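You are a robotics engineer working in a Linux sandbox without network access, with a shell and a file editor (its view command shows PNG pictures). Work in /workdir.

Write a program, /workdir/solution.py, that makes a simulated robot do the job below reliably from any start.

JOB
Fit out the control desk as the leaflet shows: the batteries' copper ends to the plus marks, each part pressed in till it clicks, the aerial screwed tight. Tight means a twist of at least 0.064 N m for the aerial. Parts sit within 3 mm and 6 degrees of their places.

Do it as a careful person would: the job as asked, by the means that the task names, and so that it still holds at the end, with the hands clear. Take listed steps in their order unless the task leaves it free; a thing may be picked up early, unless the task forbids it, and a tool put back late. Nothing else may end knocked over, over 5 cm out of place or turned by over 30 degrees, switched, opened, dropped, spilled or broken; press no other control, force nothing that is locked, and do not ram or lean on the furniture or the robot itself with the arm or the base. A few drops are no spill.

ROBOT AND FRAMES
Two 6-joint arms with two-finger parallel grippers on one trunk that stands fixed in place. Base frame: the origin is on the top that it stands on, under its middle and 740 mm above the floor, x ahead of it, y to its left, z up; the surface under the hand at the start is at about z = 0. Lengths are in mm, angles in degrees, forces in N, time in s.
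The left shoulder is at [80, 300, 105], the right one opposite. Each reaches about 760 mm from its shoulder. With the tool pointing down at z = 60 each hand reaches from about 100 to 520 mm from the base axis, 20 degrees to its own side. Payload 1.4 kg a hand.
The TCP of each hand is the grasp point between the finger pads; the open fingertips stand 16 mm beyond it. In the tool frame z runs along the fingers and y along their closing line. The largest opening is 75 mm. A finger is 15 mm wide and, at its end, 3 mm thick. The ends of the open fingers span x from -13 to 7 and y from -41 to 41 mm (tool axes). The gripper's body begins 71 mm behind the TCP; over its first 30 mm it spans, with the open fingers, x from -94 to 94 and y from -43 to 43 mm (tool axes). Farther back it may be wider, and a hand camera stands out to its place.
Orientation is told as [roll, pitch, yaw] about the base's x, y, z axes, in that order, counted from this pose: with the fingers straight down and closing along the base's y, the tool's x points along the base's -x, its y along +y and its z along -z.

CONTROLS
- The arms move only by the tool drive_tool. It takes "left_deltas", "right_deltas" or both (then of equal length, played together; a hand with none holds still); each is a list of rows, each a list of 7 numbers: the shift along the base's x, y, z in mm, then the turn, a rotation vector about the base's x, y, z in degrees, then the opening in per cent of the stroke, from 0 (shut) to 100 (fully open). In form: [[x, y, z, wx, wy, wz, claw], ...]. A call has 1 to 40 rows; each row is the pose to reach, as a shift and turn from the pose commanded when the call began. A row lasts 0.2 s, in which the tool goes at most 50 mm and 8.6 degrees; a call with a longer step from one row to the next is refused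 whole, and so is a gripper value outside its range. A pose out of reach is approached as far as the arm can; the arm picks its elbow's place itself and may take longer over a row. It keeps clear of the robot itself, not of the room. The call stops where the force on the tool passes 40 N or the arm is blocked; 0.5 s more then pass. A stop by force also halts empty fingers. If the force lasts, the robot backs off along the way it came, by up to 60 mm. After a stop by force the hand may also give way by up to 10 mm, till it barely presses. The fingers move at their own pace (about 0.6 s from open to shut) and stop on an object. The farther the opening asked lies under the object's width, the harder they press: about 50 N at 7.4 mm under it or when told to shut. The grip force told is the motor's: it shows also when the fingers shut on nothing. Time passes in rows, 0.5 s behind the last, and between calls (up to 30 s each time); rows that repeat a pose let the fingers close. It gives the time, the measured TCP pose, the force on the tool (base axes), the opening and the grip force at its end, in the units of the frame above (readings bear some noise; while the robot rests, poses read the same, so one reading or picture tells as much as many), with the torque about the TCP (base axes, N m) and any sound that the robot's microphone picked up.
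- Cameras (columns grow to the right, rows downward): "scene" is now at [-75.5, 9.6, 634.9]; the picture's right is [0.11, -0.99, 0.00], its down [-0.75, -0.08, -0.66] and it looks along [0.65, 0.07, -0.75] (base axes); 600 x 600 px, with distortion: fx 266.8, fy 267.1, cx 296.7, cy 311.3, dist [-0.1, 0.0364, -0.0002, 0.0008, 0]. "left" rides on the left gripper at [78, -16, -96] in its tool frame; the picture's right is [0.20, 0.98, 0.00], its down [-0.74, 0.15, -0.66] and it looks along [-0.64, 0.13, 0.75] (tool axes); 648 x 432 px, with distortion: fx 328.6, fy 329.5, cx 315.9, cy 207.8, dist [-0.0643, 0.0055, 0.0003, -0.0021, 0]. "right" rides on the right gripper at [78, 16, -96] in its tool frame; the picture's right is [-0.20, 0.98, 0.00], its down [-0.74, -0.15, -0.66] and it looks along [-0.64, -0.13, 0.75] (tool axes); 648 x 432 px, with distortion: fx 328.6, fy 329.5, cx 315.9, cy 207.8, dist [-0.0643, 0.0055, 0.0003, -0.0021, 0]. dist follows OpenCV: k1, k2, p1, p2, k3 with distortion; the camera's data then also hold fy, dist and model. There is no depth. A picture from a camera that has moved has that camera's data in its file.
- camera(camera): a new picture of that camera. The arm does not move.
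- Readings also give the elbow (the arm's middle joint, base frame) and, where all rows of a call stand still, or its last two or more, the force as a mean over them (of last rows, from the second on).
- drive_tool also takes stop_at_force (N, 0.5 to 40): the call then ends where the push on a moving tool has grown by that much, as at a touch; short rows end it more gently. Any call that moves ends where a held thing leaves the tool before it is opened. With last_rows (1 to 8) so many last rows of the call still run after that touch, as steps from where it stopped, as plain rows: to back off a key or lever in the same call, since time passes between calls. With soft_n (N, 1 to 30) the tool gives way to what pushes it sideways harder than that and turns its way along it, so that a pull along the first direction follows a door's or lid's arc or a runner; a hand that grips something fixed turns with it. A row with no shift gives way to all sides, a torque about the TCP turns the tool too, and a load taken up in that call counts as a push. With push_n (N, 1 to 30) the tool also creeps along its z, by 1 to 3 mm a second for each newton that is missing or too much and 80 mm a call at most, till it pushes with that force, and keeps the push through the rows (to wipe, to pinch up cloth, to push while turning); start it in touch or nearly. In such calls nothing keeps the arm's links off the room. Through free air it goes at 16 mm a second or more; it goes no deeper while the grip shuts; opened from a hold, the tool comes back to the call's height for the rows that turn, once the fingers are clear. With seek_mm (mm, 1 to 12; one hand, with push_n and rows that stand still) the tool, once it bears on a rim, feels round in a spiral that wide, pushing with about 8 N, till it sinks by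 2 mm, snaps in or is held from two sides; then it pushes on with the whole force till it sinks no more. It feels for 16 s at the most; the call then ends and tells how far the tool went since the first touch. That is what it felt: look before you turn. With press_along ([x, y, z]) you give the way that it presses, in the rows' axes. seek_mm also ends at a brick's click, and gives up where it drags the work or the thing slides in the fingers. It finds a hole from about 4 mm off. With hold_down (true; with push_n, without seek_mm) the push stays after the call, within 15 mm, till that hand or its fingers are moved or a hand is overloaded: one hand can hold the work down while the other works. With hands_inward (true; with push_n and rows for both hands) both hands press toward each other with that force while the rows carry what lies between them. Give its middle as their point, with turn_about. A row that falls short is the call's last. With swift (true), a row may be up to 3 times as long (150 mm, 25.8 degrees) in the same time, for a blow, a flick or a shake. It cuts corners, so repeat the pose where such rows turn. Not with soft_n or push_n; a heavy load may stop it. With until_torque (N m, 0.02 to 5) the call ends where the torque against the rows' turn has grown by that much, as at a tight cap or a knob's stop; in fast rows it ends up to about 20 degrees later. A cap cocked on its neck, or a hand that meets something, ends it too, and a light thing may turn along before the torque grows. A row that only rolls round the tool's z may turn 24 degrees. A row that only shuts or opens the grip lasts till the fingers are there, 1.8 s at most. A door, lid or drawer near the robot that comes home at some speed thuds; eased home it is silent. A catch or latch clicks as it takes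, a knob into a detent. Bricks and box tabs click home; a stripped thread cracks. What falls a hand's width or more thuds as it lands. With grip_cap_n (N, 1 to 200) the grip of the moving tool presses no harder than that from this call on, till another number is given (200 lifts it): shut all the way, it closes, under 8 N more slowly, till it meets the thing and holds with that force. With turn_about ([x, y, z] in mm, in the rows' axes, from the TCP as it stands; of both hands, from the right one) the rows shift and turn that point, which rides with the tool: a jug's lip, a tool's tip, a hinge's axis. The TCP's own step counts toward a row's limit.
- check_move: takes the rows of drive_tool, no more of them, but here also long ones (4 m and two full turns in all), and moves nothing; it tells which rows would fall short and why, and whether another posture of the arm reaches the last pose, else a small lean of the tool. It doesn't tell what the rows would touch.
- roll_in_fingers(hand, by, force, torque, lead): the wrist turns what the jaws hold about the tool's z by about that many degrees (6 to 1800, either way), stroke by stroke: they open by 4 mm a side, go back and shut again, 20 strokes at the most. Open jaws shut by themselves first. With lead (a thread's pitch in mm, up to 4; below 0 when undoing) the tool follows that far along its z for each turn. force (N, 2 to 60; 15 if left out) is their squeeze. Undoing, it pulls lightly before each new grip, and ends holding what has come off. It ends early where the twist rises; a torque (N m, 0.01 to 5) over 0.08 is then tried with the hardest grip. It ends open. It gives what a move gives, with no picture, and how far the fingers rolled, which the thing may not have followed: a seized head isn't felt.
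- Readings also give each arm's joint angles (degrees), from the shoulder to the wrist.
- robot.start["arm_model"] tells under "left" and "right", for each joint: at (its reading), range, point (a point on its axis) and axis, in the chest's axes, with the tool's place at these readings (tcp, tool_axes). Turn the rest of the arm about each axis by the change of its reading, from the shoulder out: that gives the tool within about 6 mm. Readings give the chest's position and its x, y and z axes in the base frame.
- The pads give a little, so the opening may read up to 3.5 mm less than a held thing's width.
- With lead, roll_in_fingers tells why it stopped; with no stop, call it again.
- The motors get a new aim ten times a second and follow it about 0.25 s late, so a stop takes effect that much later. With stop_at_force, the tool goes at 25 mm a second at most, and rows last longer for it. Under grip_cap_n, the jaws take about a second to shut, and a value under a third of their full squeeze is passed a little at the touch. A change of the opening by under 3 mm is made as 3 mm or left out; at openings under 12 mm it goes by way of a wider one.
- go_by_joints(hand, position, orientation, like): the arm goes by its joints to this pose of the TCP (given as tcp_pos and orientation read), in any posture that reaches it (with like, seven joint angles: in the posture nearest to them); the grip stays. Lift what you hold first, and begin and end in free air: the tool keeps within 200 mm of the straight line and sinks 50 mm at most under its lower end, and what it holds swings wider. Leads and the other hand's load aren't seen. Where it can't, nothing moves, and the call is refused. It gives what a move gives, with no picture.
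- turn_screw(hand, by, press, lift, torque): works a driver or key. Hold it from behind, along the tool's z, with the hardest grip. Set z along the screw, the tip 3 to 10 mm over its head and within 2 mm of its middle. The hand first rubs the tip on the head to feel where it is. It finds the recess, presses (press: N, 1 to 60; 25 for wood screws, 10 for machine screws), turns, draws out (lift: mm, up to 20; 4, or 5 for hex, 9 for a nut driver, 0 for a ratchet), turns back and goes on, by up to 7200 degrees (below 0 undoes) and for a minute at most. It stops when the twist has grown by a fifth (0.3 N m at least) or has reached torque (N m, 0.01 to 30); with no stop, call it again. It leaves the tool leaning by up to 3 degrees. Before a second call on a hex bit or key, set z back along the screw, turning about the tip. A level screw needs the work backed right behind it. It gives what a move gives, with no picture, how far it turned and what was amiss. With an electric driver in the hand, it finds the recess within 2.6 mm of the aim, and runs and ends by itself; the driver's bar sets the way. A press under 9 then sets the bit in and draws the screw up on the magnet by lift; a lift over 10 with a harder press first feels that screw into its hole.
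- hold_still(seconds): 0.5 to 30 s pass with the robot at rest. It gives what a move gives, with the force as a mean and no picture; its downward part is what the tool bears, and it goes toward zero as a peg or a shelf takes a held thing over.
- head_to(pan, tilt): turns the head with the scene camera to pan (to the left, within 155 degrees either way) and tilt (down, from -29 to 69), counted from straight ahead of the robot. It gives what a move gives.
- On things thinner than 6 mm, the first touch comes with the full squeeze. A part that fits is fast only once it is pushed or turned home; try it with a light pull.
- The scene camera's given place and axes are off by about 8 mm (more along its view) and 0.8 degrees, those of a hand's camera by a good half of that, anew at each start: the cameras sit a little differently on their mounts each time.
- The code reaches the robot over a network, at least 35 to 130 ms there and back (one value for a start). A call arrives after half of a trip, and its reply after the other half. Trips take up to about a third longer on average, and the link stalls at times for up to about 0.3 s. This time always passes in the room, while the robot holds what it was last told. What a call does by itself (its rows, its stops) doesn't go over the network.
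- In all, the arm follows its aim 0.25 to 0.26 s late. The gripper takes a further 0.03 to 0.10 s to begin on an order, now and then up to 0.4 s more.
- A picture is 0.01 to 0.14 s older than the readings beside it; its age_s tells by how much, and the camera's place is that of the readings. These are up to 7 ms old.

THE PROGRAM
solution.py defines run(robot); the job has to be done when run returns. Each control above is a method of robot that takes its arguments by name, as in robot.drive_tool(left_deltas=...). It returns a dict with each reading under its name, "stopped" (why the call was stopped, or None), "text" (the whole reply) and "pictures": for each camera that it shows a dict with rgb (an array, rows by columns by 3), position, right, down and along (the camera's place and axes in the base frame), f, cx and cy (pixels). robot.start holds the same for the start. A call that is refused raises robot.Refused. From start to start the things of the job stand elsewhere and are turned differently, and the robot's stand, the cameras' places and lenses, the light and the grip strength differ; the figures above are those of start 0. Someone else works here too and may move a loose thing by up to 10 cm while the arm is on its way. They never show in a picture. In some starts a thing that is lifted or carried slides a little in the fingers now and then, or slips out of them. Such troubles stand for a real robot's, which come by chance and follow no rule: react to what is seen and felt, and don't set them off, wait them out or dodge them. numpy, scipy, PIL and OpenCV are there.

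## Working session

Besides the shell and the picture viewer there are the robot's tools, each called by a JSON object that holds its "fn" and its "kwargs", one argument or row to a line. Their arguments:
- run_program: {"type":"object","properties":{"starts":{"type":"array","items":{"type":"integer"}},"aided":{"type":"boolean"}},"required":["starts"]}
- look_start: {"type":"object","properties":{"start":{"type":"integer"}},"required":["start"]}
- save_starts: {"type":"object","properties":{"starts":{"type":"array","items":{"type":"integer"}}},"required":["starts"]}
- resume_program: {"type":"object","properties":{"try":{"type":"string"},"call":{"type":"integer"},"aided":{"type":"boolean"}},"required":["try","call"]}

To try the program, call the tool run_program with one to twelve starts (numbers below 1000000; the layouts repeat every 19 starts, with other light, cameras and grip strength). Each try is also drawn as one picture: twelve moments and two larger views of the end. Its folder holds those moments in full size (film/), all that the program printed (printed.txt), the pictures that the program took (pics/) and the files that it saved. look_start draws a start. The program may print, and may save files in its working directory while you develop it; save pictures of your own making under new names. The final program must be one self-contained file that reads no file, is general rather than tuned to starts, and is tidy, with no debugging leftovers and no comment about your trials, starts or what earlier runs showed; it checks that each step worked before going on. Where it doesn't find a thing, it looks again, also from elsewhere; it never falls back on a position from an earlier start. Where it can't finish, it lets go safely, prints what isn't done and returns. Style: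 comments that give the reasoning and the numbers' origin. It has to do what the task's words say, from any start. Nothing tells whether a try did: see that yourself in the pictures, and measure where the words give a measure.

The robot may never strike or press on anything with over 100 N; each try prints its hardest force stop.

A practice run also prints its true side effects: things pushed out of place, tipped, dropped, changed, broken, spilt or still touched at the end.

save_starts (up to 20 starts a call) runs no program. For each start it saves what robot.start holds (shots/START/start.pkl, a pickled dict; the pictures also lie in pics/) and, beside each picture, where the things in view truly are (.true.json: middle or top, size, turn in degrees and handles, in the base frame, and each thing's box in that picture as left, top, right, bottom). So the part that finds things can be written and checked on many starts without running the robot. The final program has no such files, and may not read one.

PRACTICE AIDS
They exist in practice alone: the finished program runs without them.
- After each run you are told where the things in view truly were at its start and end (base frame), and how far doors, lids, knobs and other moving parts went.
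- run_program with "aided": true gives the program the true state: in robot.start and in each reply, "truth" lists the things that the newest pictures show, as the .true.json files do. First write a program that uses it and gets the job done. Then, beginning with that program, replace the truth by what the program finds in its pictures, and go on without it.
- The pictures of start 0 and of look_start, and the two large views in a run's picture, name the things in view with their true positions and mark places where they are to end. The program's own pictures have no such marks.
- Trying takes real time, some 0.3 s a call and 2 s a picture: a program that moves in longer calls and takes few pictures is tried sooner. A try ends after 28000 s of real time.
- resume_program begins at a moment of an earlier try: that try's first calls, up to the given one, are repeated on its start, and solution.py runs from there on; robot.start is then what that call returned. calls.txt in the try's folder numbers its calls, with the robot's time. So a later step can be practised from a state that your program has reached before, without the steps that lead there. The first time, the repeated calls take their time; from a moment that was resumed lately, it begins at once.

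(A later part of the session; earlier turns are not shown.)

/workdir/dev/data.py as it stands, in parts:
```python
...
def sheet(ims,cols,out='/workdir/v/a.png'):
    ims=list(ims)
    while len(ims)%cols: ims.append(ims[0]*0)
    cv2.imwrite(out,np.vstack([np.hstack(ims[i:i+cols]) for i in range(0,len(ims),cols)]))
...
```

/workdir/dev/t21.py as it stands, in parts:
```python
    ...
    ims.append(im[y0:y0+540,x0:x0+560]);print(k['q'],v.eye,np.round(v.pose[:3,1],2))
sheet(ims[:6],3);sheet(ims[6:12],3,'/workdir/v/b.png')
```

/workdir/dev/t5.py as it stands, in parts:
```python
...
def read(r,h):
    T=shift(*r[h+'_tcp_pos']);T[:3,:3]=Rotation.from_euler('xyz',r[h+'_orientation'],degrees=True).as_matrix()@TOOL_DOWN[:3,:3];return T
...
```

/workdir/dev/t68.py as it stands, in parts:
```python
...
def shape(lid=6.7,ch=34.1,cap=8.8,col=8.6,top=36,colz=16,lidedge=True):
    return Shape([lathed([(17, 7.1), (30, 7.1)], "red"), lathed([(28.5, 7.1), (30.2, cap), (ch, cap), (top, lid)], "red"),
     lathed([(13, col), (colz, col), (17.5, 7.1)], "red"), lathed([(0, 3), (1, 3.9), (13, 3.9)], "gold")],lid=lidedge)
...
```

{"fn": "run_program", "kwargs": {
  "starts": [139,140,141,142,143,144,145,146,147,148,149,150]
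}}

```text
start 139: the program ran to its end; ended at 811 s after 580 calls; force stops 0; side effects: none; picture: runs/033_start139/film.png
truly, at the start (base frame, mm): control desk middle [330.0, -10.0, 35.0], turned -90.0 degrees; battery middle [145.0, 159.0, 7.0], turned 59.0 degrees; battery middle [255.0, 195.0, 16.0], turned 90.0 degrees; battery middle [459.0, 60.0, 16.0], turned 58.0 degrees; battery middle [462.0, 189.0, 16.0], turned 99.0 degrees; battery cover middle [395.0, -232.0, 20.0], turned -87.0 degrees; radio module middle [292.0, -271.0, 26.0], turned -75.0 degrees; trim knob middle [212.0, -180.0, 19.0], turned -90.0 degrees; arming plug middle [220.0, -289.0, 18.0], turned -127.0 degrees; joystick module middle [367.0, 197.0, 25.0], turned 7.0 degrees; joystick module middle [285.0, -195.0, 37.0], turned -102.0 degrees; aerial middle [350.0, 268.0, 55.0], turned -90.0 degrees; teal t-shirt middle [293.0, -511.0, 32.0], its own corners (two of the hem, then the upper outer ends) [[214.0, -515.0, 1.0], [286.0, -507.0, 1.0], [342.0, -609.0, 1.0], [238.0, -434.0, 1.0]], the middle of its top edge [377.0, -533.0, 5.0], 21% lying open; duster middle [281.0, 514.0, 18.0], its own corners [[375.0, 566.0, 5.0], [372.0, 479.0, 10.0], [190.0, 507.0, 1.0], [243.0, 600.0, 1.0]], 25% lying open; control desk leaflet middle [605.0, -68.0, 133.0], turned -89.0 degrees; radio board middle [320.0, -10.0, 12.0], turned -90.0 degrees
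truly, at the end (base frame, mm): control desk middle [330.0, -10.0, 35.0], turned -90.0 degrees; battery cover middle [312.0, -10.0, 52.0], turned -90.0 degrees; radio module middle [376.0, 22.0, 50.0], turned -90.0 degrees; trim knob middle [374.0, -44.0, 59.0], turned -102.0 degrees; arming plug middle [374.0, -98.0, 52.0], turned -141.0 degrees; joystick module middle [312.0, -99.0, 61.0], turned -179.0 degrees; joystick module middle [312.0, 79.0, 62.0], turned -90.0 degrees; aerial middle [374.0, 80.0, 96.0], turned 0.0 degrees; teal t-shirt middle [293.0, -511.0, 32.0], its own corners (two of the hem, then the upper outer ends) [[214.0, -515.0, 1.0], [286.0, -507.0, 1.0], [342.0, -609.0, 1.0], [238.0, -434.0, 1.0]], the middle of its top edge [377.0, -533.0, 5.0], 21% lying open; duster middle [281.0, 514.0, 18.0], its own corners [[375.0, 566.0, 5.0], [372.0, 479.0, 10.0], [190.0, 507.0, 1.0], [243.0, 600.0, 1.0]], 25% lying open
The desk is fitted out.

start 140: the program ran to its end; ended at 902 s after 657 calls; force stops 1, the hardest at 40 N; side effects: none; picture: runs/033_start140/film.png
truly, at the start (base frame, mm): control desk middle [320.0, 13.0, 35.0], turned 28.0 degrees; battery middle [199.0, 327.0, 16.0], turned 101.0 degrees; battery middle [255.0, 245.0, 16.0], turned 90.0 degrees; battery middle [315.0, 161.0, 16.0], turned -178.0 degrees; battery middle [404.0, 236.0, 16.0], turned -111.0 degrees; battery cover middle [430.0, -266.0, 20.0], turned 179.0 degrees; radio module middle [249.0, -221.0, 22.0], turned 80.0 degrees; trim knob middle [212.0, -130.0, 19.0], turned -90.0 degrees; arming plug middle [257.0, -129.0, 18.0], turned 79.0 degrees; joystick module middle [416.0, 174.0, 25.0], turned 129.0 degrees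; joystick module middle [318.0, -140.0, 25.0], turned -29.0 degrees; aerial middle [350.0, 318.0, 55.0], turned -90.0 degrees; teal t-shirt middle [293.0, -461.0, 32.0], its own corners (two of the hem, then the upper outer ends) [[214.0, -465.0, 1.0], [286.0, -457.0, 1.0], [342.0, -559.0, 1.0], [238.0, -384.0, 1.0]], the middle of its top edge [377.0, -483.0, 5.0], 21% lying open; radio board middle [320.0, 40.0, 12.0], turned -90.0 degrees; duster middle [281.0, 564.0, 18.0], its own corners [[375.0, 616.0, 5.0], [372.0, 529.0, 10.0], [190.0, 557.0, 1.0], [243.0, 650.0, 1.0]], 25% lying open; control desk leaflet middle [599.0, 15.0, 133.0], turned -90.0 degrees
truly, at the end (base frame, mm): control desk middle [319.0, 14.0, 35.0], turned 28.0 degrees; battery cover middle [328.0, -2.0, 52.0], turned -152.0 degrees; radio module middle [269.0, 40.0, 50.0], turned 28.0 degrees; trim knob middle [329.0, 69.0, 59.0], turned -134.0 degrees; arming plug middle [376.0, 94.0, 52.0], turned -174.0 degrees; joystick module middle [249.0, -44.0, 61.0], turned 118.0 degrees; joystick module middle [406.0, 40.0, 61.0], turned -153.0 degrees; aerial middle [219.0, 11.0, 96.0], turned 107.0 degrees; teal t-shirt middle [293.0, -461.0, 32.0], its own corners (two of the hem, then the upper outer ends) [[214.0, -465.0, 1.0], [286.0, -457.0, 1.0], [342.0, -559.0, 1.0], [238.0, -384.0, 1.0]], the middle of its top edge [377.0, -483.0, 5.0], 21% lying open; duster middle [281.0, 564.0, 18.0], its own corners [[375.0, 616.0, 5.0], [372.0, 529.0, 10.0], [190.0, 557.0, 1.0], [243.0, 650.0, 1.0]], 25% lying open
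The desk is fitted out.

start 141: the program ran to its end; ended at 752 s after 549 calls; force stops 0; side effects: none; picture: runs/033_start141/film.png
truly, at the start (base frame, mm): control desk middle [296.0, 1.0, 35.0], turned 8.0 degrees; battery middle [125.0, 175.0, 7.0], turned -50.0 degrees; battery middle [249.0, 333.0, 16.0], turned 136.0 degrees; battery middle [467.0, 215.0, 16.0], turned 74.0 degrees; battery middle [362.0, 179.0, 16.0], turned -4.0 degrees; battery cover middle [426.0, -253.0, 20.0], turned 173.0 degrees; radio module middle [260.0, -222.0, 22.0], turned 154.0 degrees; trim knob middle [212.0, -130.0, 19.0], turned -90.0 degrees; arming plug middle [212.0, -210.0, 28.0], turned -90.0 degrees; joystick module middle [427.0, 127.0, 25.0], turned 172.0 degrees; joystick module middle [285.0, -145.0, 37.0], turned -102.0 degrees; aerial middle [350.0, 318.0, 55.0], turned -90.0 degrees; teal t-shirt middle [293.0, -461.0, 32.0], its own corners (two of the hem, then the upper outer ends) [[214.0, -465.0, 1.0], [286.0, -457.0, 1.0], [342.0, -559.0, 1.0], [238.0, -384.0, 1.0]], the middle of its top edge [377.0, -483.0, 5.0], 21% lying open; radio board middle [320.0, 40.0, 12.0], turned -90.0 degrees; control desk leaflet middle [608.0, 82.0, 133.0], turned -92.0 degrees; duster middle [281.0, 564.0, 18.0], its own corners [[375.0, 616.0, 5.0], [372.0, 529.0, 10.0], [190.0, 557.0, 1.0], [243.0, 650.0, 1.0]], 25% lying open
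truly, at the end (base frame, mm): control desk middle [296.0, 1.0, 35.0], turned 8.0 degrees; battery cover middle [298.0, -16.0, 52.0], turned -172.0 degrees; radio module middle [258.0, 43.0, 50.0], turned 7.0 degrees; trim knob middle [323.0, 50.0, 59.0], turned -16.0 degrees; arming plug middle [377.0, 57.0, 52.0], turned -34.0 degrees; joystick module middle [386.0, -4.0, 62.0], turned -82.0 degrees; joystick module middle [210.0, -29.0, 61.0], turned -82.0 degrees; aerial middle [201.0, 33.0, 96.0], turned -157.0 degrees; teal t-shirt middle [293.0, -461.0, 32.0], its own corners (two of the hem, then the upper outer ends) [[214.0, -465.0, 1.0], [286.0, -457.0, 1.0], [342.0, -559.0, 1.0], [238.0, -384.0, 1.0]], the middle of its top edge [377.0, -483.0, 5.0], 21% lying open; duster middle [281.0, 564.0, 18.0], its own corners [[375.0, 616.0, 5.0], [372.0, 529.0, 10.0], [190.0, 557.0, 1.0], [243.0, 650.0, 1.0]], 25% lying open
The desk is fitted out.

start 142: the program ran to its end; ended at 935 s after 670 calls; force stops 0; side effects: none; picture: runs/033_start142/film.png
truly, at the start (base frame, mm): control desk middle [261.0, 36.0, 35.0], turned -110.0 degrees; battery middle [161.0, 321.0, 14.0], turned -179.0 degrees; battery middle [255.0, 245.0, 16.0], turned 90.0 degrees; battery middle [433.0, -7.0, 16.0], turned 88.0 degrees; battery middle [312.0, 240.0, 16.0], turned -12.0 degrees; battery cover middle [421.0, -210.0, 20.0], turned -88.0 degrees; radio module middle [290.0, -237.0, 22.0], turned -120.0 degrees; trim knob middle [212.0, -130.0, 19.0], turned -90.0 degrees; arming plug middle [207.0, -166.0, 18.0], turned 84.0 degrees; joystick module middle [401.0, 205.0, 25.0], turned -148.0 degrees; joystick module middle [269.0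, -134.0, 25.0], turned 122.0 degrees; aerial middle [350.0, 318.0, 55.0], turned -90.0 degrees; teal t-shirt middle [293.0, -461.0, 32.0], its own corners (two of the hem, then the upper outer ends) [[214.0, -465.0, 1.0], [286.0, -457.0, 1.0], [342.0, -559.0, 1.0], [238.0, -384.0, 1.0]], the middle of its top edge [377.0, -483.0, 5.0], 21% lying open; radio board middle [320.0, 40.0, 12.0], turned -90.0 degrees; control desk leaflet middle [600.0, 77.0, 133.0], turned -92.0 degrees; duster middle [281.0, 564.0, 18.0], its own corners [[375.0, 616.0, 5.0], [372.0, 529.0, 10.0], [190.0, 557.0, 1.0], [243.0, 650.0, 1.0]], 25% lying open
truly, at the end (base frame, mm): control desk middle [261.0, 36.0, 35.0], turned -110.0 degrees; battery cover middle [244.0, 42.0, 52.0], turned -110.0 degrees; radio module middle [315.0, 50.0, 50.0], turned -110.0 degrees; trim knob middle [290.0, -11.0, 59.0], turned 180.0 degrees; arming plug middle [272.0, -62.0, 52.0], turned -111.0 degrees; joystick module middle [275.0, 126.0, 61.0], turned 70.0 degrees; joystick module middle [213.0, -41.0, 61.0], turned -110.0 degrees; aerial middle [333.0, 105.0, 96.0], turned 127.0 degrees; teal t-shirt middle [293.0, -461.0, 32.0], its own corners (two of the hem, then the upper outer ends) [[214.0, -465.0, 1.0], [286.0, -457.0, 1.0], [342.0, -559.0, 1.0], [238.0, -384.0, 1.0]], the middle of its top edge [377.0, -483.0, 5.0], 21% lying open; duster middle [281.0, 564.0, 18.0], its own corners [[375.0, 616.0, 5.0], [372.0, 529.0, 10.0], [190.0, 557.0, 1.0], [243.0, 650.0, 1.0]], 25% lying open
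battery: no battery is found that can be taken
battery: no battery is found that can be taken
The desk is fitted out.

start 143: the program ran to its end; ended at 857 s after 642 calls; force stops 0; side effects: none; picture: runs/033_start143/film.png
truly, at the start (base frame, mm): control desk middle [330.0, 40.0, 35.0], turned -90.0 degrees; battery middle [205.0, 317.0, 16.0], turned -150.0 degrees; battery middle [255.0, 245.0, 16.0], turned 90.0 degrees; battery middle [446.0, 81.0, 16.0], turned 48.0 degrees; battery middle [410.0, 256.0, 16.0], turned -42.0 degrees; battery cover middle [416.0, -245.0, 20.0], turned -101.0 degrees; radio module middle [278.0, -239.0, 22.0], turned -122.0 degrees; trim knob middle [212.0, -130.0, 19.0], turned -90.0 degrees; arming plug middle [234.0, -191.0, 18.0], turned 49.0 degrees; joystick module middle [438.0, 154.0, 25.0], turned 140.0 degrees; joystick module middle [450.0, 21.0, 25.0], turned -82.0 degrees; aerial middle [350.0, 318.0, 55.0], turned -90.0 degrees; teal t-shirt middle [293.0, -461.0, 32.0], its own corners (two of the hem, then the upper outer ends) [[214.0, -465.0, 1.0], [286.0, -457.0, 1.0], [342.0, -559.0, 1.0], [238.0, -384.0, 1.0]], the middle of its top edge [377.0, -483.0, 5.0], 21% lying open; radio board middle [320.0, 40.0, 12.0], turned -90.0 degrees; duster middle [281.0, 564.0, 18.0], its own corners [[375.0, 616.0, 5.0], [372.0, 529.0, 10.0], [190.0, 557.0, 1.0], [243.0, 650.0, 1.0]], 25% lying open; control desk leaflet middle [598.0, 54.0, 133.0], turned -88.0 degrees
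truly, at the end (base frame, mm): control desk middle [330.0, 40.0, 35.0], turned -90.0 degrees; battery cover middle [312.0, 40.0, 52.0], turned 91.0 degrees; radio module middle [376.0, 72.0, 50.0], turned -90.0 degrees; trim knob middle [374.0, 6.0, 59.0], turned -132.0 degrees; arming plug middle [374.0, -48.0, 52.0], turned -176.0 degrees; joystick module middle [312.0, -49.0, 61.0], turned 1.0 degrees; joystick module middle [312.0, 129.0, 61.0], turned 180.0 degrees; aerial middle [374.0, 130.0, 96.0], turned 135.0 degrees; teal t-shirt middle [293.0, -461.0, 32.0], its own corners (two of the hem, then the upper outer ends) [[214.0, -465.0, 1.0], [286.0, -457.0, 1.0], [342.0, -559.0, 1.0], [238.0, -384.0, 1.0]], the middle of its top edge [377.0, -483.0, 5.0], 21% lying open; duster middle [281.0, 564.0, 18.0], its own corners [[375.0, 616.0, 5.0], [372.0, 529.0, 10.0], [190.0, 557.0, 1.0], [243.0, 650.0, 1.0]], 25% lying open
battery: the robot won't bring its arm that way
arming plug: the fingers don't get to their place
The desk is fitted out.

start 144: the program ran to its end; ended at 788 s after 589 calls; force stops 0; side effects: none; picture: runs/033_start144/film.png
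truly, at the start (base frame, mm): control desk middle [266.0, 74.0, 35.0], turned 3.0 degrees; battery middle [184.0, 303.0, 16.0], turned 163.0 degrees; battery middle [255.0, 386.0, 16.0], turned 165.0 degrees; battery middle [301.0, 345.0, 16.0], turned -90.0 degrees; battery middle [347.0, 345.0, 16.0], turned -90.0 degrees; battery cover middle [395.0, -82.0, 20.0], turned -87.0 degrees; radio module middle [292.0, -121.0, 26.0], turned -75.0 degrees; trim knob middle [208.0, -49.0, 19.0], turned 85.0 degrees; arming plug middle [240.0, -103.0, 18.0], turned 4.0 degrees; joystick module middle [451.0, 173.0, 25.0], turned 81.0 degrees; joystick module middle [304.0, 286.0, 25.0], turned 122.0 degrees; aerial middle [350.0, 418.0, 55.0], turned -90.0 degrees; teal t-shirt middle [293.0, -361.0, 32.0], its own corners (two of the hem, then the upper outer ends) [[214.0, -365.0, 1.0], [286.0, -357.0, 1.0], [342.0, -459.0, 1.0], [238.0, -284.0, 1.0]], the middle of its top edge [377.0, -383.0, 5.0], 21% lying open; control desk leaflet middle [603.0, 251.0, 133.0], turned -90.0 degrees; radio board middle [320.0, 140.0, 12.0], turned -90.0 degrees; duster middle [281.0, 664.0, 18.0], its own corners [[375.0, 716.0, 5.0], [372.0, 629.0, 10.0], [190.0, 657.0, 1.0], [243.0, 750.0, 1.0]], 25% lying open
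truly, at the end (base frame, mm): control desk middle [266.0, 75.0, 35.0], turned 2.0 degrees; battery cover middle [267.0, 57.0, 52.0], turned -177.0 degrees; radio module middle [232.0, 119.0, 51.0], turned 2.0 degrees; trim knob middle [298.0, 120.0, 59.0], turned 89.0 degrees; arming plug middle [352.0, 122.0, 52.0], turned -103.0 degrees; joystick module middle [356.0, 60.0, 61.0], turned 92.0 degrees; joystick module middle [178.0, 53.0, 61.0], turned 92.0 degrees; aerial middle [174.0, 115.0, 96.0], turned -108.0 degrees; teal t-shirt middle [293.0, -361.0, 32.0], its own corners (two of the hem, then the upper outer ends) [[214.0, -365.0, 1.0], [286.0, -357.0, 1.0], [342.0, -459.0, 1.0], [238.0, -284.0, 1.0]], the middle of its top edge [377.0, -383.0, 5.0], 21% lying open
battery: the robot won't bring its arm that way
aerial: no aerial is found that can be taken
The desk is fitted out.

start 145: the program ran to its end; ended at 987 s after 726 calls; force stops 0; side effects: none; picture: runs/033_start145/film.png
truly, at the start (base frame, mm): control desk middle [330.0, 40.0, 35.0], turned -90.0 degrees; battery middle [155.0, 249.0, 12.0], turned -172.0 degrees; battery middle [60.0, 103.0, 7.0], turned 160.0 degrees; battery middle [281.0, 217.0, 16.0], turned 121.0 degrees; battery middle [436.0, -12.0, 16.0], turned -162.0 degrees; battery cover middle [439.0, -260.0, 20.0], turned 15.0 degrees; radio module middle [292.0, -221.0, 26.0], turned -75.0 degrees; trim knob middle [212.0, -130.0, 19.0], turned -90.0 degrees; arming plug middle [212.0, -210.0, 28.0], turned -90.0 degrees; joystick module middle [349.0, 201.0, 25.0], turned -16.0 degrees; joystick module middle [290.0, -110.0, 25.0], turned 37.0 degrees; aerial middle [350.0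, 318.0, 55.0], turned -90.0 degrees; teal t-shirt middle [293.0, -461.0, 32.0], its own corners (two of the hem, then the upper outer ends) [[214.0, -465.0, 1.0], [286.0, -457.0, 1.0], [342.0, -559.0, 1.0], [238.0, -384.0, 1.0]], the middle of its top edge [377.0, -483.0, 5.0], 21% lying open; control desk leaflet middle [592.0, 96.0, 133.0], turned -88.0 degrees; radio board middle [320.0, 40.0, 12.0], turned -90.0 degrees; duster middle [281.0, 564.0, 18.0], its own corners [[375.0, 616.0, 5.0], [372.0, 529.0, 10.0], [190.0, 557.0, 1.0], [243.0, 650.0, 1.0]], 25% lying open
truly, at the end (base frame, mm): control desk middle [330.0, 41.0, 35.0], turned -90.0 degrees; battery cover middle [312.0, 40.0, 52.0], turned 90.0 degrees; radio module middle [376.0, 73.0, 50.0], turned -90.0 degrees; trim knob middle [374.0, 7.0, 59.0], turned -128.0 degrees; arming plug middle [374.0, -47.0, 52.0], turned -110.0 degrees; joystick module middle [312.0, 130.0, 61.0], turned -180.0 degrees; joystick module middle [312.0, -49.0, 61.0], turned 180.0 degrees; aerial middle [373.0, 131.0, 96.0], turned 134.0 degrees; teal t-shirt middle [293.0, -461.0, 32.0], its own corners (two of the hem, then the upper outer ends) [[214.0, -465.0, 1.0], [286.0, -457.0, 1.0], [342.0, -559.0, 1.0], [238.0, -384.0, 1.0]], the middle of its top edge [377.0, -483.0, 5.0], 21% lying open; duster middle [281.0, 564.0, 18.0], its own corners [[375.0, 616.0, 5.0], [372.0, 529.0, 10.0], [190.0, 557.0, 1.0], [243.0, 650.0, 1.0]], 25% lying open
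battery: the robot won't bring its arm that way
battery: the robot won't bring its arm that way
battery: there is no room to take the battery that way
battery: the robot won't bring its arm that way
battery: the robot won't bring its arm that way
battery: the battery isn't as it was last seen
battery: no battery is found that can be taken
The desk is fitted out.

start 146: the program ran to its end; ended at 907 s after 635 calls; force stops 0; side effects: none; picture: runs/033_start146/film.png
truly, at the start (base frame, mm): control desk middle [294.0, -78.0, 35.0], turned -89.0 degrees; battery middle [67.0, 163.0, 7.0], turned -165.0 degrees; battery middle [256.0, 169.0, 16.0], turned 90.0 degrees; battery middle [406.0, 156.0, 16.0], turned -106.0 degrees; battery middle [354.0, 109.0, 16.0], turned -14.0 degrees; battery cover middle [395.0, -282.0, 20.0], turned -87.0 degrees; radio module middle [296.0, -292.0, 22.0], turned 59.0 degrees; trim knob middle [221.0, -271.0, 19.0], turned 25.0 degrees; arming plug middle [212.0, -310.0, 28.0], turned -90.0 degrees; joystick module middle [449.0, -34.0, 25.0], turned 158.0 degrees; joystick module middle [414.0, -184.0, 25.0], turned -11.0 degrees; aerial middle [350.0, 218.0, 55.0], turned -90.0 degrees; duster middle [281.0, 464.0, 18.0], its own corners [[375.0, 516.0, 5.0], [372.0, 429.0, 10.0], [190.0, 457.0, 1.0], [243.0, 550.0, 1.0]], 25% lying open; radio board middle [320.0, -60.0, 12.0], turned -90.0 degrees; teal t-shirt middle [293.0, -561.0, 32.0], its own corners (two of the hem, then the upper outer ends) [[214.0, -565.0, 1.0], [286.0, -557.0, 1.0], [342.0, -659.0, 1.0], [238.0, -484.0, 1.0]], the middle of its top edge [377.0, -583.0, 5.0], 21% lying open; control desk leaflet middle [604.0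, -53.0, 133.0], turned -89.0 degrees
truly, at the end (base frame, mm): control desk middle [294.0, -76.0, 35.0], turned -88.0 degrees; battery cover middle [276.0, -76.0, 52.0], turned -88.0 degrees; radio module middle [339.0, -42.0, 51.0], turned -88.0 degrees; trim knob middle [339.0, -108.0, 59.0], turned -48.0 degrees; arming plug middle [341.0, -162.0, 52.0], turned -150.0 degrees; joystick module middle [274.0, 13.0, 61.0], turned -179.0 degrees; joystick module middle [279.0, -165.0, 61.0], turned 2.0 degrees; aerial middle [336.0, 16.0, 96.0], turned -5.0 degrees; duster middle [281.0, 464.0, 18.0], its own corners [[375.0, 516.0, 5.0], [372.0, 429.0, 10.0], [190.0, 457.0, 1.0], [243.0, 550.0, 1.0]], 25% lying open; teal t-shirt middle [293.0, -561.0, 32.0], its own corners (two of the hem, then the upper outer ends) [[214.0, -565.0, 1.0], [286.0, -557.0, 1.0], [342.0, -659.0, 1.0], [238.0, -484.0, 1.0]], the middle of its top edge [377.0, -583.0, 5.0], 21% lying open
battery: the fingers missed the battery
The desk is fitted out.

start 147: the program ran to its end; ended at 846 s after 646 calls; force stops 0; side effects: none; picture: runs/033_start147/film.png
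truly, at the start (base frame, mm): control desk middle [214.0, -59.0, 35.0], turned -46.0 degrees; battery middle [142.0, 207.0, 16.0], turned 121.0 degrees; battery middle [133.0, 95.0, 16.0], turned 5.0 degrees; battery middle [352.0, 143.0, 16.0], turned 89.0 degrees; battery middle [297.0, 145.0, 16.0], turned -90.0 degrees; battery cover middle [373.0, -364.0, 20.0], turned 37.0 degrees; radio module middle [215.0, -327.0, 22.0], turned 164.0 degrees; trim knob middle [161.0, -243.0, 19.0], turned -52.0 degrees; arming plug middle [162.0, -310.0, 28.0], turned -90.0 degrees; joystick module middle [403.0, -125.0, 25.0], turned -44.0 degrees; joystick module middle [249.0, -232.0, 25.0], turned 176.0 degrees; aerial middle [300.0, 218.0, 55.0], turned -90.0 degrees; duster middle [231.0, 464.0, 18.0], its own corners [[325.0, 516.0, 5.0], [322.0, 429.0, 10.0], [140.0, 457.0, 1.0], [193.0, 550.0, 1.0]], 25% lying open; control desk leaflet middle [550.0, -64.0, 133.0], turned -88.0 degrees; radio board middle [270.0, -60.0, 12.0], turned -90.0 degrees; teal t-shirt middle [243.0, -561.0, 32.0], its own corners (two of the hem, then the upper outer ends) [[164.0, -565.0, 1.0], [236.0, -557.0, 1.0], [292.0, -659.0, 1.0], [188.0, -484.0, 1.0]], the middle of its top edge [327.0, -583.0, 5.0], 21% lying open
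truly, at the end (base frame, mm): control desk middle [214.0, -59.0, 35.0], turned -46.0 degrees; battery cover middle [201.0, -71.0, 52.0], turned 133.0 degrees; radio module middle [225.0, -4.0, 50.0], turned -47.0 degrees; trim knob middle [269.0, -53.0, 59.0], turned 13.0 degrees; arming plug middle [307.0, -92.0, 52.0], turned -117.0 degrees; joystick module middle [262.0, -136.0, 61.0], turned -46.0 degrees; joystick module middle [140.0, -7.0, 62.0], turned -137.0 degrees; aerial middle [184.0, 37.0, 96.0], turned -36.0 degrees; duster middle [231.0, 464.0, 18.0], its own corners [[325.0, 516.0, 5.0], [322.0, 429.0, 10.0], [140.0, 457.0, 1.0], [193.0, 550.0, 1.0]], 25% lying open; teal t-shirt middle [243.0, -561.0, 32.0], its own corners (two of the hem, then the upper outer ends) [[164.0, -565.0, 1.0], [236.0, -557.0, 1.0], [292.0, -659.0, 1.0], [188.0, -484.0, 1.0]], the middle of its top edge [327.0, -583.0, 5.0], 21% lying open
battery: the robot won't bring its arm that way
radio module: no radio module is found that can be taken
radio module: the robot won't bring its arm that way
radio module: the robot won't bring its arm that way
The desk is fitted out.

start 148: the program ran to its end; ended at 972 s after 680 calls; force stops 0; side effects: none; picture: runs/033_start148/film.png
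truly, at the start (base frame, mm): control desk middle [282.0, 32.0, 35.0], turned -64.0 degrees; battery middle [196.0, 320.0, 16.0], turned -60.0 degrees; battery middle [255.0, 245.0, 16.0], turned 90.0 degrees; battery middle [501.0, 149.0, 7.0], turned 92.0 degrees; battery middle [469.0, 241.0, 16.0], turned -91.0 degrees; battery cover middle [405.0, -263.0, 20.0], turned 40.0 degrees; radio module middle [292.0, -221.0, 26.0], turned -75.0 degrees; trim knob middle [223.0, -154.0, 19.0], turned 144.0 degrees; arming plug middle [239.0, -222.0, 18.0], turned 136.0 degrees; joystick module middle [393.0, 250.0, 25.0], turned -74.0 degrees; joystick module middle [455.0, -50.0, 25.0], turned 17.0 degrees; aerial middle [350.0, 318.0, 55.0], turned -90.0 degrees; teal t-shirt middle [293.0, -461.0, 32.0], its own corners (two of the hem, then the upper outer ends) [[214.0, -465.0, 1.0], [286.0, -457.0, 1.0], [342.0, -559.0, 1.0], [238.0, -384.0, 1.0]], the middle of its top edge [377.0, -483.0, 5.0], 21% lying open; control desk leaflet middle [605.0, 91.0, 133.0], turned -88.0 degrees; radio board middle [320.0, 40.0, 12.0], turned -90.0 degrees; duster middle [281.0, 564.0, 18.0], its own corners [[375.0, 616.0, 5.0], [372.0, 529.0, 10.0], [190.0, 557.0, 1.0], [243.0, 650.0, 1.0]], 25% lying open
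truly, at the end (base frame, mm): control desk middle [282.0, 32.0, 35.0], turned -64.0 degrees; battery cover middle [265.0, 24.0, 52.0], turned 116.0 degrees; radio module middle [309.0, 81.0, 50.0], turned -65.0 degrees; trim knob middle [336.0, 21.0, 59.0], turned 134.0 degrees; arming plug middle [359.0, -28.0, 52.0], turned -163.0 degrees; joystick module middle [304.0, -57.0, 62.0], turned 26.0 degrees; joystick module middle [227.0, 104.0, 62.0], turned -64.0 degrees; aerial middle [282.0, 132.0, 96.0], turned -126.0 degrees; teal t-shirt middle [293.0, -461.0, 32.0], its own corners (two of the hem, then the upper outer ends) [[214.0, -465.0, 1.0], [286.0, -457.0, 1.0], [342.0, -559.0, 1.0], [238.0, -384.0, 1.0]], the middle of its top edge [377.0, -483.0, 5.0], 21% lying open; duster middle [281.0, 564.0, 18.0], its own corners [[375.0, 616.0, 5.0], [372.0, 529.0, 10.0], [190.0, 557.0, 1.0], [243.0, 650.0, 1.0]], 25% lying open
battery: the battery isn't as it was last seen
The desk is fitted out.

start 149: the program ran to its end; ended at 896 s after 639 calls; force stops 0; side effects: none; picture: runs/033_start149/film.png
truly, at the start (base frame, mm): control desk middle [289.0, 115.0, 35.0], turned 28.0 degrees; battery middle [127.0, 471.0, 7.0], turned 134.0 degrees; battery middle [246.0, 375.0, 16.0], turned -132.0 degrees; battery middle [456.0, 337.0, 16.0], turned 127.0 degrees; battery middle [468.0, 190.0, 16.0], turned -77.0 degrees; battery cover middle [417.0, -158.0, 20.0], turned 2.0 degrees; radio module middle [286.0, -87.0, 22.0], turned 106.0 degrees; trim knob middle [212.0, -30.0, 19.0], turned -90.0 degrees; arming plug middle [212.0, -110.0, 28.0], turned -90.0 degrees; joystick module middle [333.0, 289.0, 25.0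], turned 175.0 degrees; joystick module middle [353.0, -62.0, 25.0], turned 148.0 degrees; aerial middle [350.0, 418.0, 55.0], turned -90.0 degrees; teal t-shirt middle [293.0, -361.0, 32.0], its own corners (two of the hem, then the upper outer ends) [[214.0, -365.0, 1.0], [286.0, -357.0, 1.0], [342.0, -459.0, 1.0], [238.0, -284.0, 1.0]], the middle of its top edge [377.0, -383.0, 5.0], 21% lying open; radio board middle [320.0, 140.0, 12.0], turned -90.0 degrees; control desk leaflet middle [608.0, 89.0, 133.0], turned -90.0 degrees; duster middle [281.0, 664.0, 18.0], its own corners [[375.0, 716.0, 5.0], [372.0, 629.0, 10.0], [190.0, 657.0, 1.0], [243.0, 750.0, 1.0]], 25% lying open
truly, at the end (base frame, mm): control desk middle [288.0, 116.0, 35.0], turned 28.0 degrees; battery cover middle [297.0, 100.0, 52.0], turned 28.0 degrees; radio module middle [238.0, 142.0, 50.0], turned 28.0 degrees; trim knob middle [298.0, 170.0, 59.0], turned -73.0 degrees; arming plug middle [346.0, 196.0, 52.0], turned -63.0 degrees; joystick module middle [218.0, 58.0, 61.0], turned -62.0 degrees; joystick module middle [376.0, 141.0, 61.0], turned 117.0 degrees; aerial middle [188.0, 113.0, 96.0], turned 160.0 degrees; teal t-shirt middle [293.0, -361.0, 32.0], its own corners (two of the hem, then the upper outer ends) [[214.0, -365.0, 1.0], [286.0, -357.0, 1.0], [342.0, -459.0, 1.0], [238.0, -284.0, 1.0]], the middle of its top edge [377.0, -383.0, 5.0], 21% lying open
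battery: no battery is found that can be taken
battery: the robot won't bring its arm that way
The desk is fitted out.

start 150: the program ran to its end; ended at 853 s after 624 calls; force stops 0; side effects: none; picture: runs/033_start150/film.png
truly, at the start (base frame, mm): control desk middle [271.0, 16.0, 35.0], turned -12.0 degrees; battery middle [206.0, 319.0, 16.0], turned -26.0 degrees; battery middle [248.0, 245.0, 16.0], turned 91.0 degrees; battery middle [294.0, 246.0, 16.0], turned -89.0 degrees; battery middle [287.0, 187.0, 16.0], turned 167.0 degrees; battery cover middle [404.0, -272.0, 19.0], turned -2.0 degrees; radio module middle [276.0, -223.0, 22.0], turned 127.0 degrees; trim knob middle [212.0, -131.0, 19.0], turned -89.0 degrees; arming plug middle [214.0, -211.0, 28.0], turned -89.0 degrees; joystick module middle [384.0, 169.0, 25.0], turned 76.0 degrees; joystick module middle [273.0, -117.0, 25.0], turned 137.0 degrees; aerial middle [341.0, 319.0, 55.0], turned -89.0 degrees; teal t-shirt middle [293.0, -461.0, 32.0], its own corners (two of the hem, then the upper outer ends) [[214.0, -465.0, 1.0], [286.0, -457.0, 1.0], [342.0, -559.0, 1.0], [238.0, -384.0, 1.0]], the middle of its top edge [377.0, -483.0, 5.0], 21% lying open; radio board middle [317.0, 41.0, 12.0], turned -89.0 degrees; duster middle [281.0, 564.0, 18.0], its own corners [[375.0, 616.0, 5.0], [372.0, 529.0, 10.0], [190.0, 557.0, 1.0], [243.0, 650.0, 1.0]], 25% lying open; control desk leaflet middle [601.0, 7.0, 133.0], turned -94.0 degrees
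truly, at the end (base frame, mm): control desk middle [271.0, 16.0, 35.0], turned -12.0 degrees; battery cover middle [268.0, -1.0, 52.0], turned -12.0 degrees; radio module middle [250.0, 68.0, 50.0], turned -12.0 degrees; trim knob middle [314.0, 52.0, 59.0], turned -65.0 degrees; arming plug middle [367.0, 41.0, 52.0], turned -40.0 degrees; joystick module middle [180.0, 17.0, 62.0], turned 168.0 degrees; joystick module middle [354.0, -19.0, 62.0], turned 169.0 degrees; aerial middle [192.0, 78.0, 96.0], turned 104.0 degrees; teal t-shirt middle [293.0, -461.0, 32.0], its own corners (two of the hem, then the upper outer ends) [[214.0, -465.0, 1.0], [286.0, -457.0, 1.0], [342.0, -559.0, 1.0], [238.0, -384.0, 1.0]], the middle of its top edge [377.0, -483.0, 5.0], 21% lying open; duster middle [281.0, 564.0, 18.0], its own corners [[375.0, 616.0, 5.0], [372.0, 529.0, 10.0], [190.0, 557.0, 1.0], [243.0, 650.0, 1.0]], 25% lying open
The desk is fitted out.
```

```bash
cd /workdir; cmp solution.py runs/033_start139/solution.py && cmp solution.py dev/final_candidate_033.py && echo same; cat dev/t92.py; echo -----; cat dev/t93.py; for s in $(seq 139 150); do echo "$s: $(tr '\n' '|' < runs/033_start$s/printed.txt)"; done; ls runs/033_start140/film; grep -v -E "s (drive_tool|camera|check_move)$" runs/033_start140/calls.txt | head
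```

```text
same
"""bay pictures before the cover, for final-build runs: t92.py RUN start:x,y,yaw ..."""
from data import *
run=sys.argv[1];ims=[]
for a in sys.argv[2:]:
    s,d=a.split(':');desk=desk_pose(*map(float,d.split(',')));F=picfiles(f'{run}_start{s}');best=[]
    for f in F:
        if 'scene' in f: continue
        p=loadpic(f);v=View(p,None,np.ones(3))
        c=apply(desk,[(*BAY,-10)])[0]
        if norm(c-v.eye)>240 or not v.sees(c[None]).all(): continue
        x,y=np.meshgrid(np.arange(-75,75,.5),np.arange(35,-70,-.5))
        def rect(D): 
            px=v.project(apply(D,np.c_[x.ravel(),y.ravel(),np.full(x.size,-12.)])).astype(np.float32).reshape(*x.shape,2)
            return cv2.remap(p['rgb'],px,None,cv2.INTER_CUBIC)
        r=rect(desk).astype(float);g=r.mean(-1);w=np.percentile(g,90)
        cop=((r[...,0]>1.35*r[...,1])&(r[...,1]>1.15*r[...,2])&(r[...,0]>60))[30:190,25:275]
        best.append((os.path.basename(f),cop.sum(),rect(desk)))
    pickle.dump(best,open(f'/tmp/bay{s}.pkl','wb'))
    print(s,[(n.split('_')[0],c) for n,c,_ in best][:60])
-----
from data import *
ims=[]
for s in range(121,133):
    B=pickle.load(open(f'/tmp/bay{s}.pkl','rb'))
    k=next(i for i in range(14,len(B)-1) if B[i][1]<800 and B[i+1][1]<20)
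    first=max(B[:6],key=lambda b:b[1])
    for n,c,im in (first,B[k-1]):
        im=im[...,::-1].copy();cv2.putText(im,f'{s} {n[:3]}',(3,14),0,0.5,(0,0,255),2);ims.append(im)
sheet(ims,4)
139: The desk is fitted out.|
140: The desk is fitted out.|
141: The desk is fitted out.|
142: battery: no battery is found that can be taken|battery: no battery is found that can be taken|The desk is fitted out.|
143: battery: the robot won't bring its arm that way|arming plug: the fingers don't get to their place|The desk is fitted out.|
144: battery: the robot won't bring its arm that way|aerial: no aerial is found that can be taken|The desk is fitted out.|
145: battery: the robot won't bring its arm that way|battery: the robot won't bring its arm that way|battery: there is no room to take the battery that way|battery: the robot won't bring its arm that way|battery: the robot won't bring its arm that way|battery: the battery isn't as it was last seen|battery: no battery is found that can be taken|The desk is fitted out.|
146: battery: the fingers missed the battery|The desk is fitted out.|
147: battery: the robot won't bring its arm that way|radio module: no radio module is found that can be taken|radio module: the robot won't bring its arm that way|radio module: the robot won't bring its arm that way|The desk is fitted out.|
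148: battery: the battery isn't as it was last seen|The desk is fitted out.|
149: battery: no battery is found that can be taken|battery: the robot won't bring its arm that way|The desk is fitted out.|
150: The desk is fitted out.|
00_0s.png
01_45s.png
02_78s.png
03_114s.png
04_159s.png
05_224s.png
06_283s.png
07_398s.png
08_553s.png
09_718s.png
10_798s.png
11_902s.png
```

```bash
cd /workdir/dev; python3 t92.py 033 139:330,-10,-90 140:320,13,28 141:296,1,8 142:261,36,-110 143:330,40,-90 144:266,74,3 145:330,40,-90 146:294,-78,-89 147:214,-59,-46 148:282,32,-64 149:289,115,28 150:271,16,-12 | sed 's/np.int64//g; s/[()'"'"']//g' | cut -c1-420; sed -i 's/range(121,133)/range(int(sys.argv[1]),int(sys.argv[2])+1)/' t93.py; python3 t93.py 139 150
```

```text
139 [004, 1076, 007, 694, 010, 876, 014, 862, 017, 494, 020, 582, 061, 1761, 064, 1353, 074, 1072, 084, 1421, 100, 1598, 104, 1848, 114, 2026, 123, 2432, 139, 2030, 142, 1834, 153, 1461, 161, 1787, 174, 2682, 177, 3082, 189, 2748, 197, 3508, 211, 0, 214, 0, 224, 0, 233, 0, 250, 0, 258, 0, 267, 0, 347, 0, 360, 0, 366, 0, 370, 0, 372, 0, 390, 0, 491, 5338, 494, 4411, 504, 3695, 514, 505]
140 [004, 1443, 007, 573, 010, 1591, 014, 1397, 017, 972, 020, 1185, 046, 2498, 049, 1887, 057, 1718, 063, 1952, 077, 1447, 087, 1180, 101, 2528, 105, 1842, 115, 1551, 123, 2000, 136, 2821, 140, 2361, 147, 2299, 153, 2587, 160, 2303, 166, 2447, 176, 1737, 183, 1667, 199, 3952, 202, 3350, 213, 2867, 220, 3380, 236, 0, 239, 0, 249, 0, 258, 0, 297, 0, 300, 0, 309, 0, 318, 0, 330, 0, 333, 0, 343, 0, 351, 0, 363, 0, 365, 
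141 [004, 848, 007, 301, 010, 844, 014, 1054, 020, 529, 042, 791, 045, 567, 056, 528, 065, 1506, 079, 1269, 083, 1379, 092, 1799, 101, 2326, 115, 860, 119, 935, 126, 933, 132, 952, 144, 1000, 152, 853, 166, 2452, 169, 2161, 173, 2514, 182, 2301, 190, 2894, 204, 0, 208, 0, 218, 0, 227, 0, 287, 0, 291, 0, 301, 0, 311, 0, 323, 0, 326, 0, 335, 0, 343, 0, 380, 0, 389, 0, 391, 2936, 394, 2647, 402, 2275, 521, 0, 526, 0, 52
142 [004, 1073, 007, 851, 011, 618, 015, 518, 018, 831, 020, 827, 041, 1243, 044, 958, 054, 751, 063, 1014, 078, 1368, 081, 1287, 091, 1567, 101, 1894, 115, 3074, 118, 2620, 128, 1917, 136, 1841, 185, 2229, 189, 2265, 198, 2337, 207, 2872, 221, 152, 224, 0, 235, 0, 245, 0, 385, 0, 388, 0, 402, 133, 408, 0, 412, 0, 414, 0, 430, 0, 495, 3816, 498, 3117, 511, 2866, 582, 3183, 585, 3032, 595, 3121, 650, 758]
143 [004, 1266, 007, 1281, 010, 893, 014, 990, 017, 403, 020, 1072, 052, 1724, 055, 1511, 065, 1223, 074, 2087, 090, 2048, 094, 2126, 104, 2421, 113, 2875, 127, 2148, 130, 1782, 140, 1592, 149, 2380, 190, 3163, 194, 2093, 203, 1623, 211, 2593, 229, 379, 232, 2, 241, 0, 250, 0, 413, 0, 417, 0, 421, 0, 423, 0, 438, 0, 440, 317, 448, 351, 465, 0, 473, 0, 476, 5677, 479, 5027, 488, 4428, 557, 5532, 560, 4588, 569, 3807, 
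144 [004, 1265, 007, 805, 011, 1821, 015, 1180, 018, 778, 020, 1313, 045, 1962, 048, 2014, 059, 2054, 068, 2508, 082, 2201, 086, 1974, 096, 2275, 105, 3204, 122, 3495, 125, 2997, 136, 2139, 145, 1615, 163, 3484, 166, 3719, 175, 3369, 184, 3633, 200, 0, 203, 0, 214, 0, 222, 0, 235, 0, 238, 0, 248, 0, 258, 0, 261, 0, 270, 0, 272, 0, 275, 0, 286, 0, 295, 0, 362, 0, 377, 0, 417, 2849, 420, 4081, 429, 4328, 438, 2445, 539
145 [004, 1443, 007, 676, 010, 971, 014, 1277, 017, 708, 020, 1433, 060, 3214, 064, 2732, 074, 1827, 082, 1295, 097, 3039, 100, 2390, 110, 2443, 119, 2665, 182, 2656, 193, 1545, 207, 2382, 210, 1794, 220, 1721, 227, 2205, 271, 2780, 274, 2711, 285, 3028, 292, 3497, 306, 261, 309, 0, 316, 0, 322, 0, 331, 0, 339, 0, 377, 0, 385, 0, 432, 0, 435, 0, 445, 0, 453, 0, 514, 0, 516, 5572, 520, 4683, 529, 3761, 537, 2115, 602,
146 [004, 1143, 007, 649, 010, 1079, 014, 825, 017, 1397, 021, 637, 055, 1531, 059, 1311, 071, 997, 081, 1393, 097, 2224, 100, 1764, 111, 1611, 120, 1759, 151, 984, 154, 1767, 164, 1678, 172, 1615, 188, 2348, 191, 2288, 200, 2292, 208, 2445, 222, 51, 226, 0, 236, 0, 246, 0, 260, 0, 272, 0, 464, 6502, 467, 5202, 477, 4329, 554, 3586, 563, 2071]
147 [004, 1699, 007, 1765, 010, 806, 014, 1407, 017, 340, 020, 1492, 041, 2351, 045, 2025, 056, 1520, 066, 2089, 083, 1424, 087, 1408, 098, 1943, 106, 2182, 121, 2096, 125, 1899, 133, 1824, 142, 1983, 186, 3274, 189, 3002, 196, 2843, 202, 2740, 211, 2919, 220, 2778, 233, 0, 236, 0, 246, 0, 254, 0, 275, 0, 287, 0, 301, 0, 304, 0, 316, 0, 324, 0, 380, 0, 383, 0, 391, 0, 400, 0, 461, 4935, 465, 4008, 475, 3362, 483, 234
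148 [004, 1378, 007, 1046, 010, 1256, 014, 1239, 017, 1689, 020, 102, 058, 2110, 062, 1617, 072, 1378, 081, 1912, 117, 1801, 120, 1690, 131, 1935, 140, 2563, 181, 2271, 184, 2100, 193, 1842, 202, 2272, 226, 1149, 238, 2630, 240, 3103, 243, 1630, 254, 1991, 262, 3139, 275, 192, 278, 17, 288, 0, 296, 0, 422, 0, 464, 0, 473, 0, 594, 3962, 597, 4509, 608, 3770, 617, 2329, 630, 299, 633, 938, 642, 1423, 647, 971, 657, 149
149 [004, 1142, 013, 710, 016, 756, 018, 214, 040, 2322, 044, 1655, 054, 1305, 063, 1268, 080, 2279, 083, 1669, 093, 1729, 103, 2036, 117, 2739, 120, 2092, 128, 1902, 133, 2236, 145, 1509, 153, 1792, 174, 3775, 177, 3191, 186, 3164, 195, 3786, 210, 0, 213, 0, 222, 0, 231, 0, 268, 0, 282, 0, 291, 0, 293, 0, 296, 0, 306, 0, 315, 0, 328, 0, 331, 0, 342, 0, 351, 0, 363, 0, 367, 0, 376, 0, 384, 0, 586, 0, 613, 0, 618, 204
150 [004, 1208, 007, 1460, 010, 604, 014, 1448, 017, 1255, 020, 1127, 043, 2032, 047, 1677, 057, 1342, 066, 2062, 080, 1728, 083, 1510, 093, 1994, 101, 2479, 117, 2354, 120, 1954, 130, 1644, 138, 2381, 178, 2821, 181, 2718, 190, 3170, 199, 3619, 214, 0, 217, 0, 224, 0, 233, 0, 273, 0, 276, 0, 284, 0, 293, 0, 419, 6275, 422, 5635, 432, 4490, 545, 0, 548, 0, 555, 0, 560, 0, 568, 0, 574, 0, 581, 0, 586, 0, 596, 0, 601, 
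```

View /workdir/v/a.png

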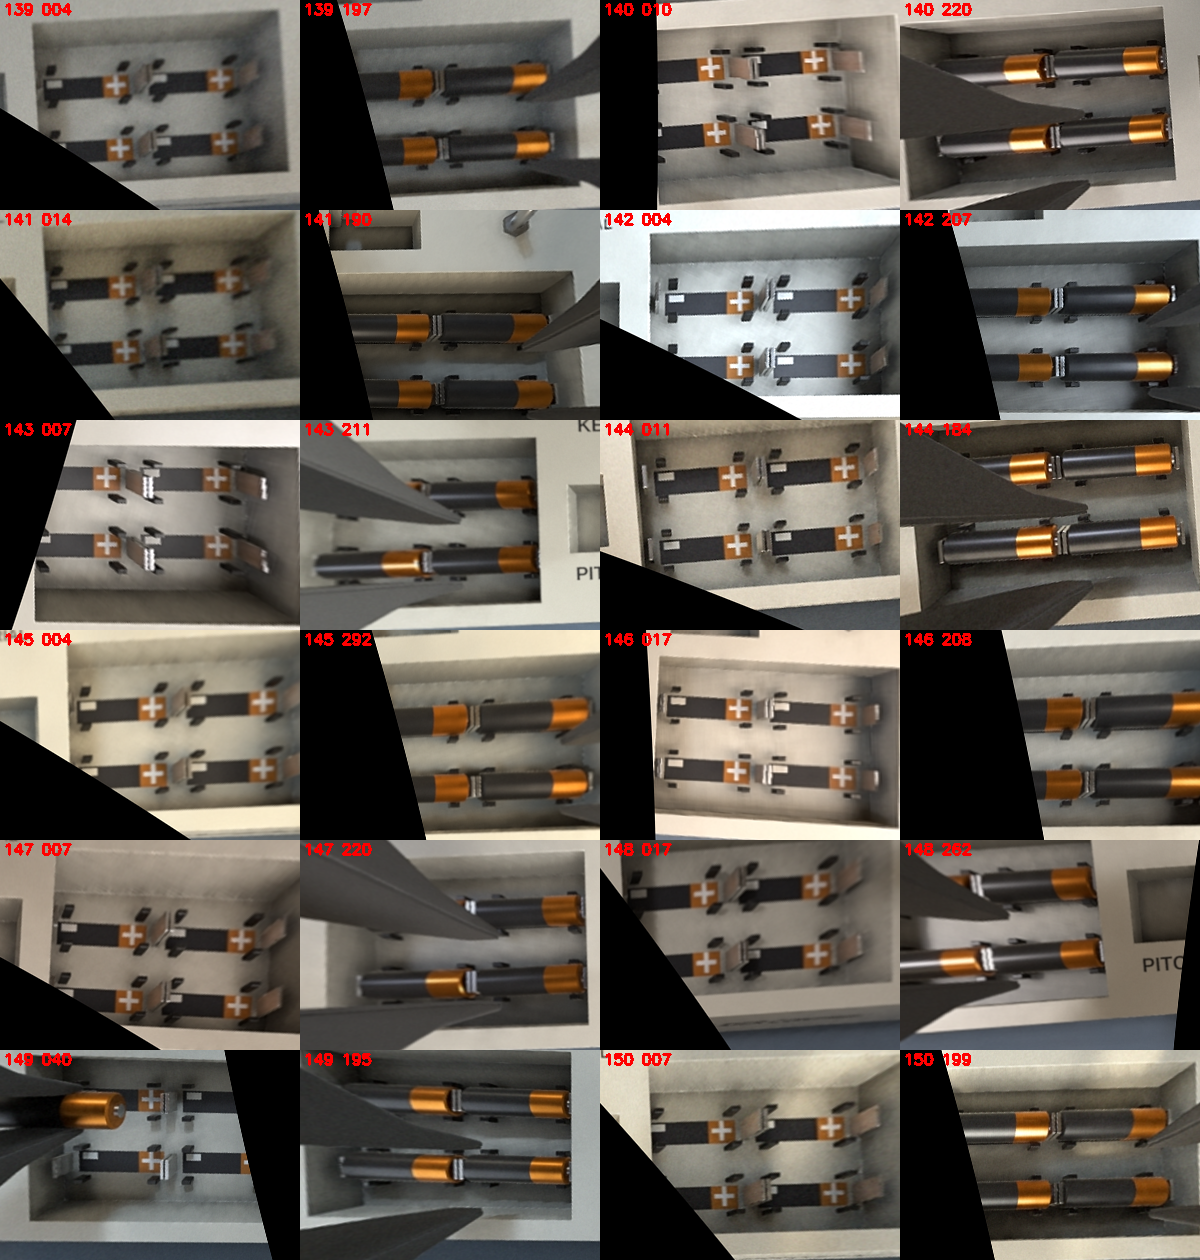

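```bash
cd /workdir/dev; python3 - <<'E'
from data import *
ims=[]
for s,ns in ((143,('074','113','149','190')),(147,('066','106','142','186')),(148,('081','140','202','238'))):
    B={n[:3]:im for n,c,im in pickle.load(open(f'/tmp/bay{s}.pkl','rb'))}
    for n in ns:
        im=B[n][...,::-1].copy();cv2.putText(im,f'{s} {n}',(3,14),0,0.5,(0,0,255),2);ims.append(im)
sheet(ims,4)
ims=[]
for s in range(139,151):
    f=sorted(glob.glob(f'/workdir/runs/033_start{s}/film/*.png'))[-1];im=cv2.imread(f);h,w=im.shape[:2]
    im=cv2.resize(im[int(.30*h):int(.78*h),int(.16*w):int(.88*w)],(480,320),interpolation=cv2.INTER_CUBIC);cv2.putText(im,str(s),(3,16),0,0.6,(0,0,255),2);ims.append(im)
sheet(ims,3,'/workdir/v/b.png')
E
cd /workdir; python3 - <<'E'
import glob,json,os,numpy as np
calls=[l.split() for l in open('runs/033_start140/calls.txt')]
P=sorted(glob.glob('runs/033_start140/pics/*.json'),key=lambda f:int(os.path.basename(f).split('_')[0]))
print(len(calls),len(P)); print(open('runs/033_start140/calls.txt').read()[-200:])
E
```

```text
657 125

649 891.2 s camera
650 892.0 s drive_tool
651 893.2 s drive_tool
652 894.2 s drive_tool
653 895.2 s drive_tool
654 896.2 s drive_tool
655 897.7 s drive_tool
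656 897.8 s camera
657 901.6 s drive_tool
```

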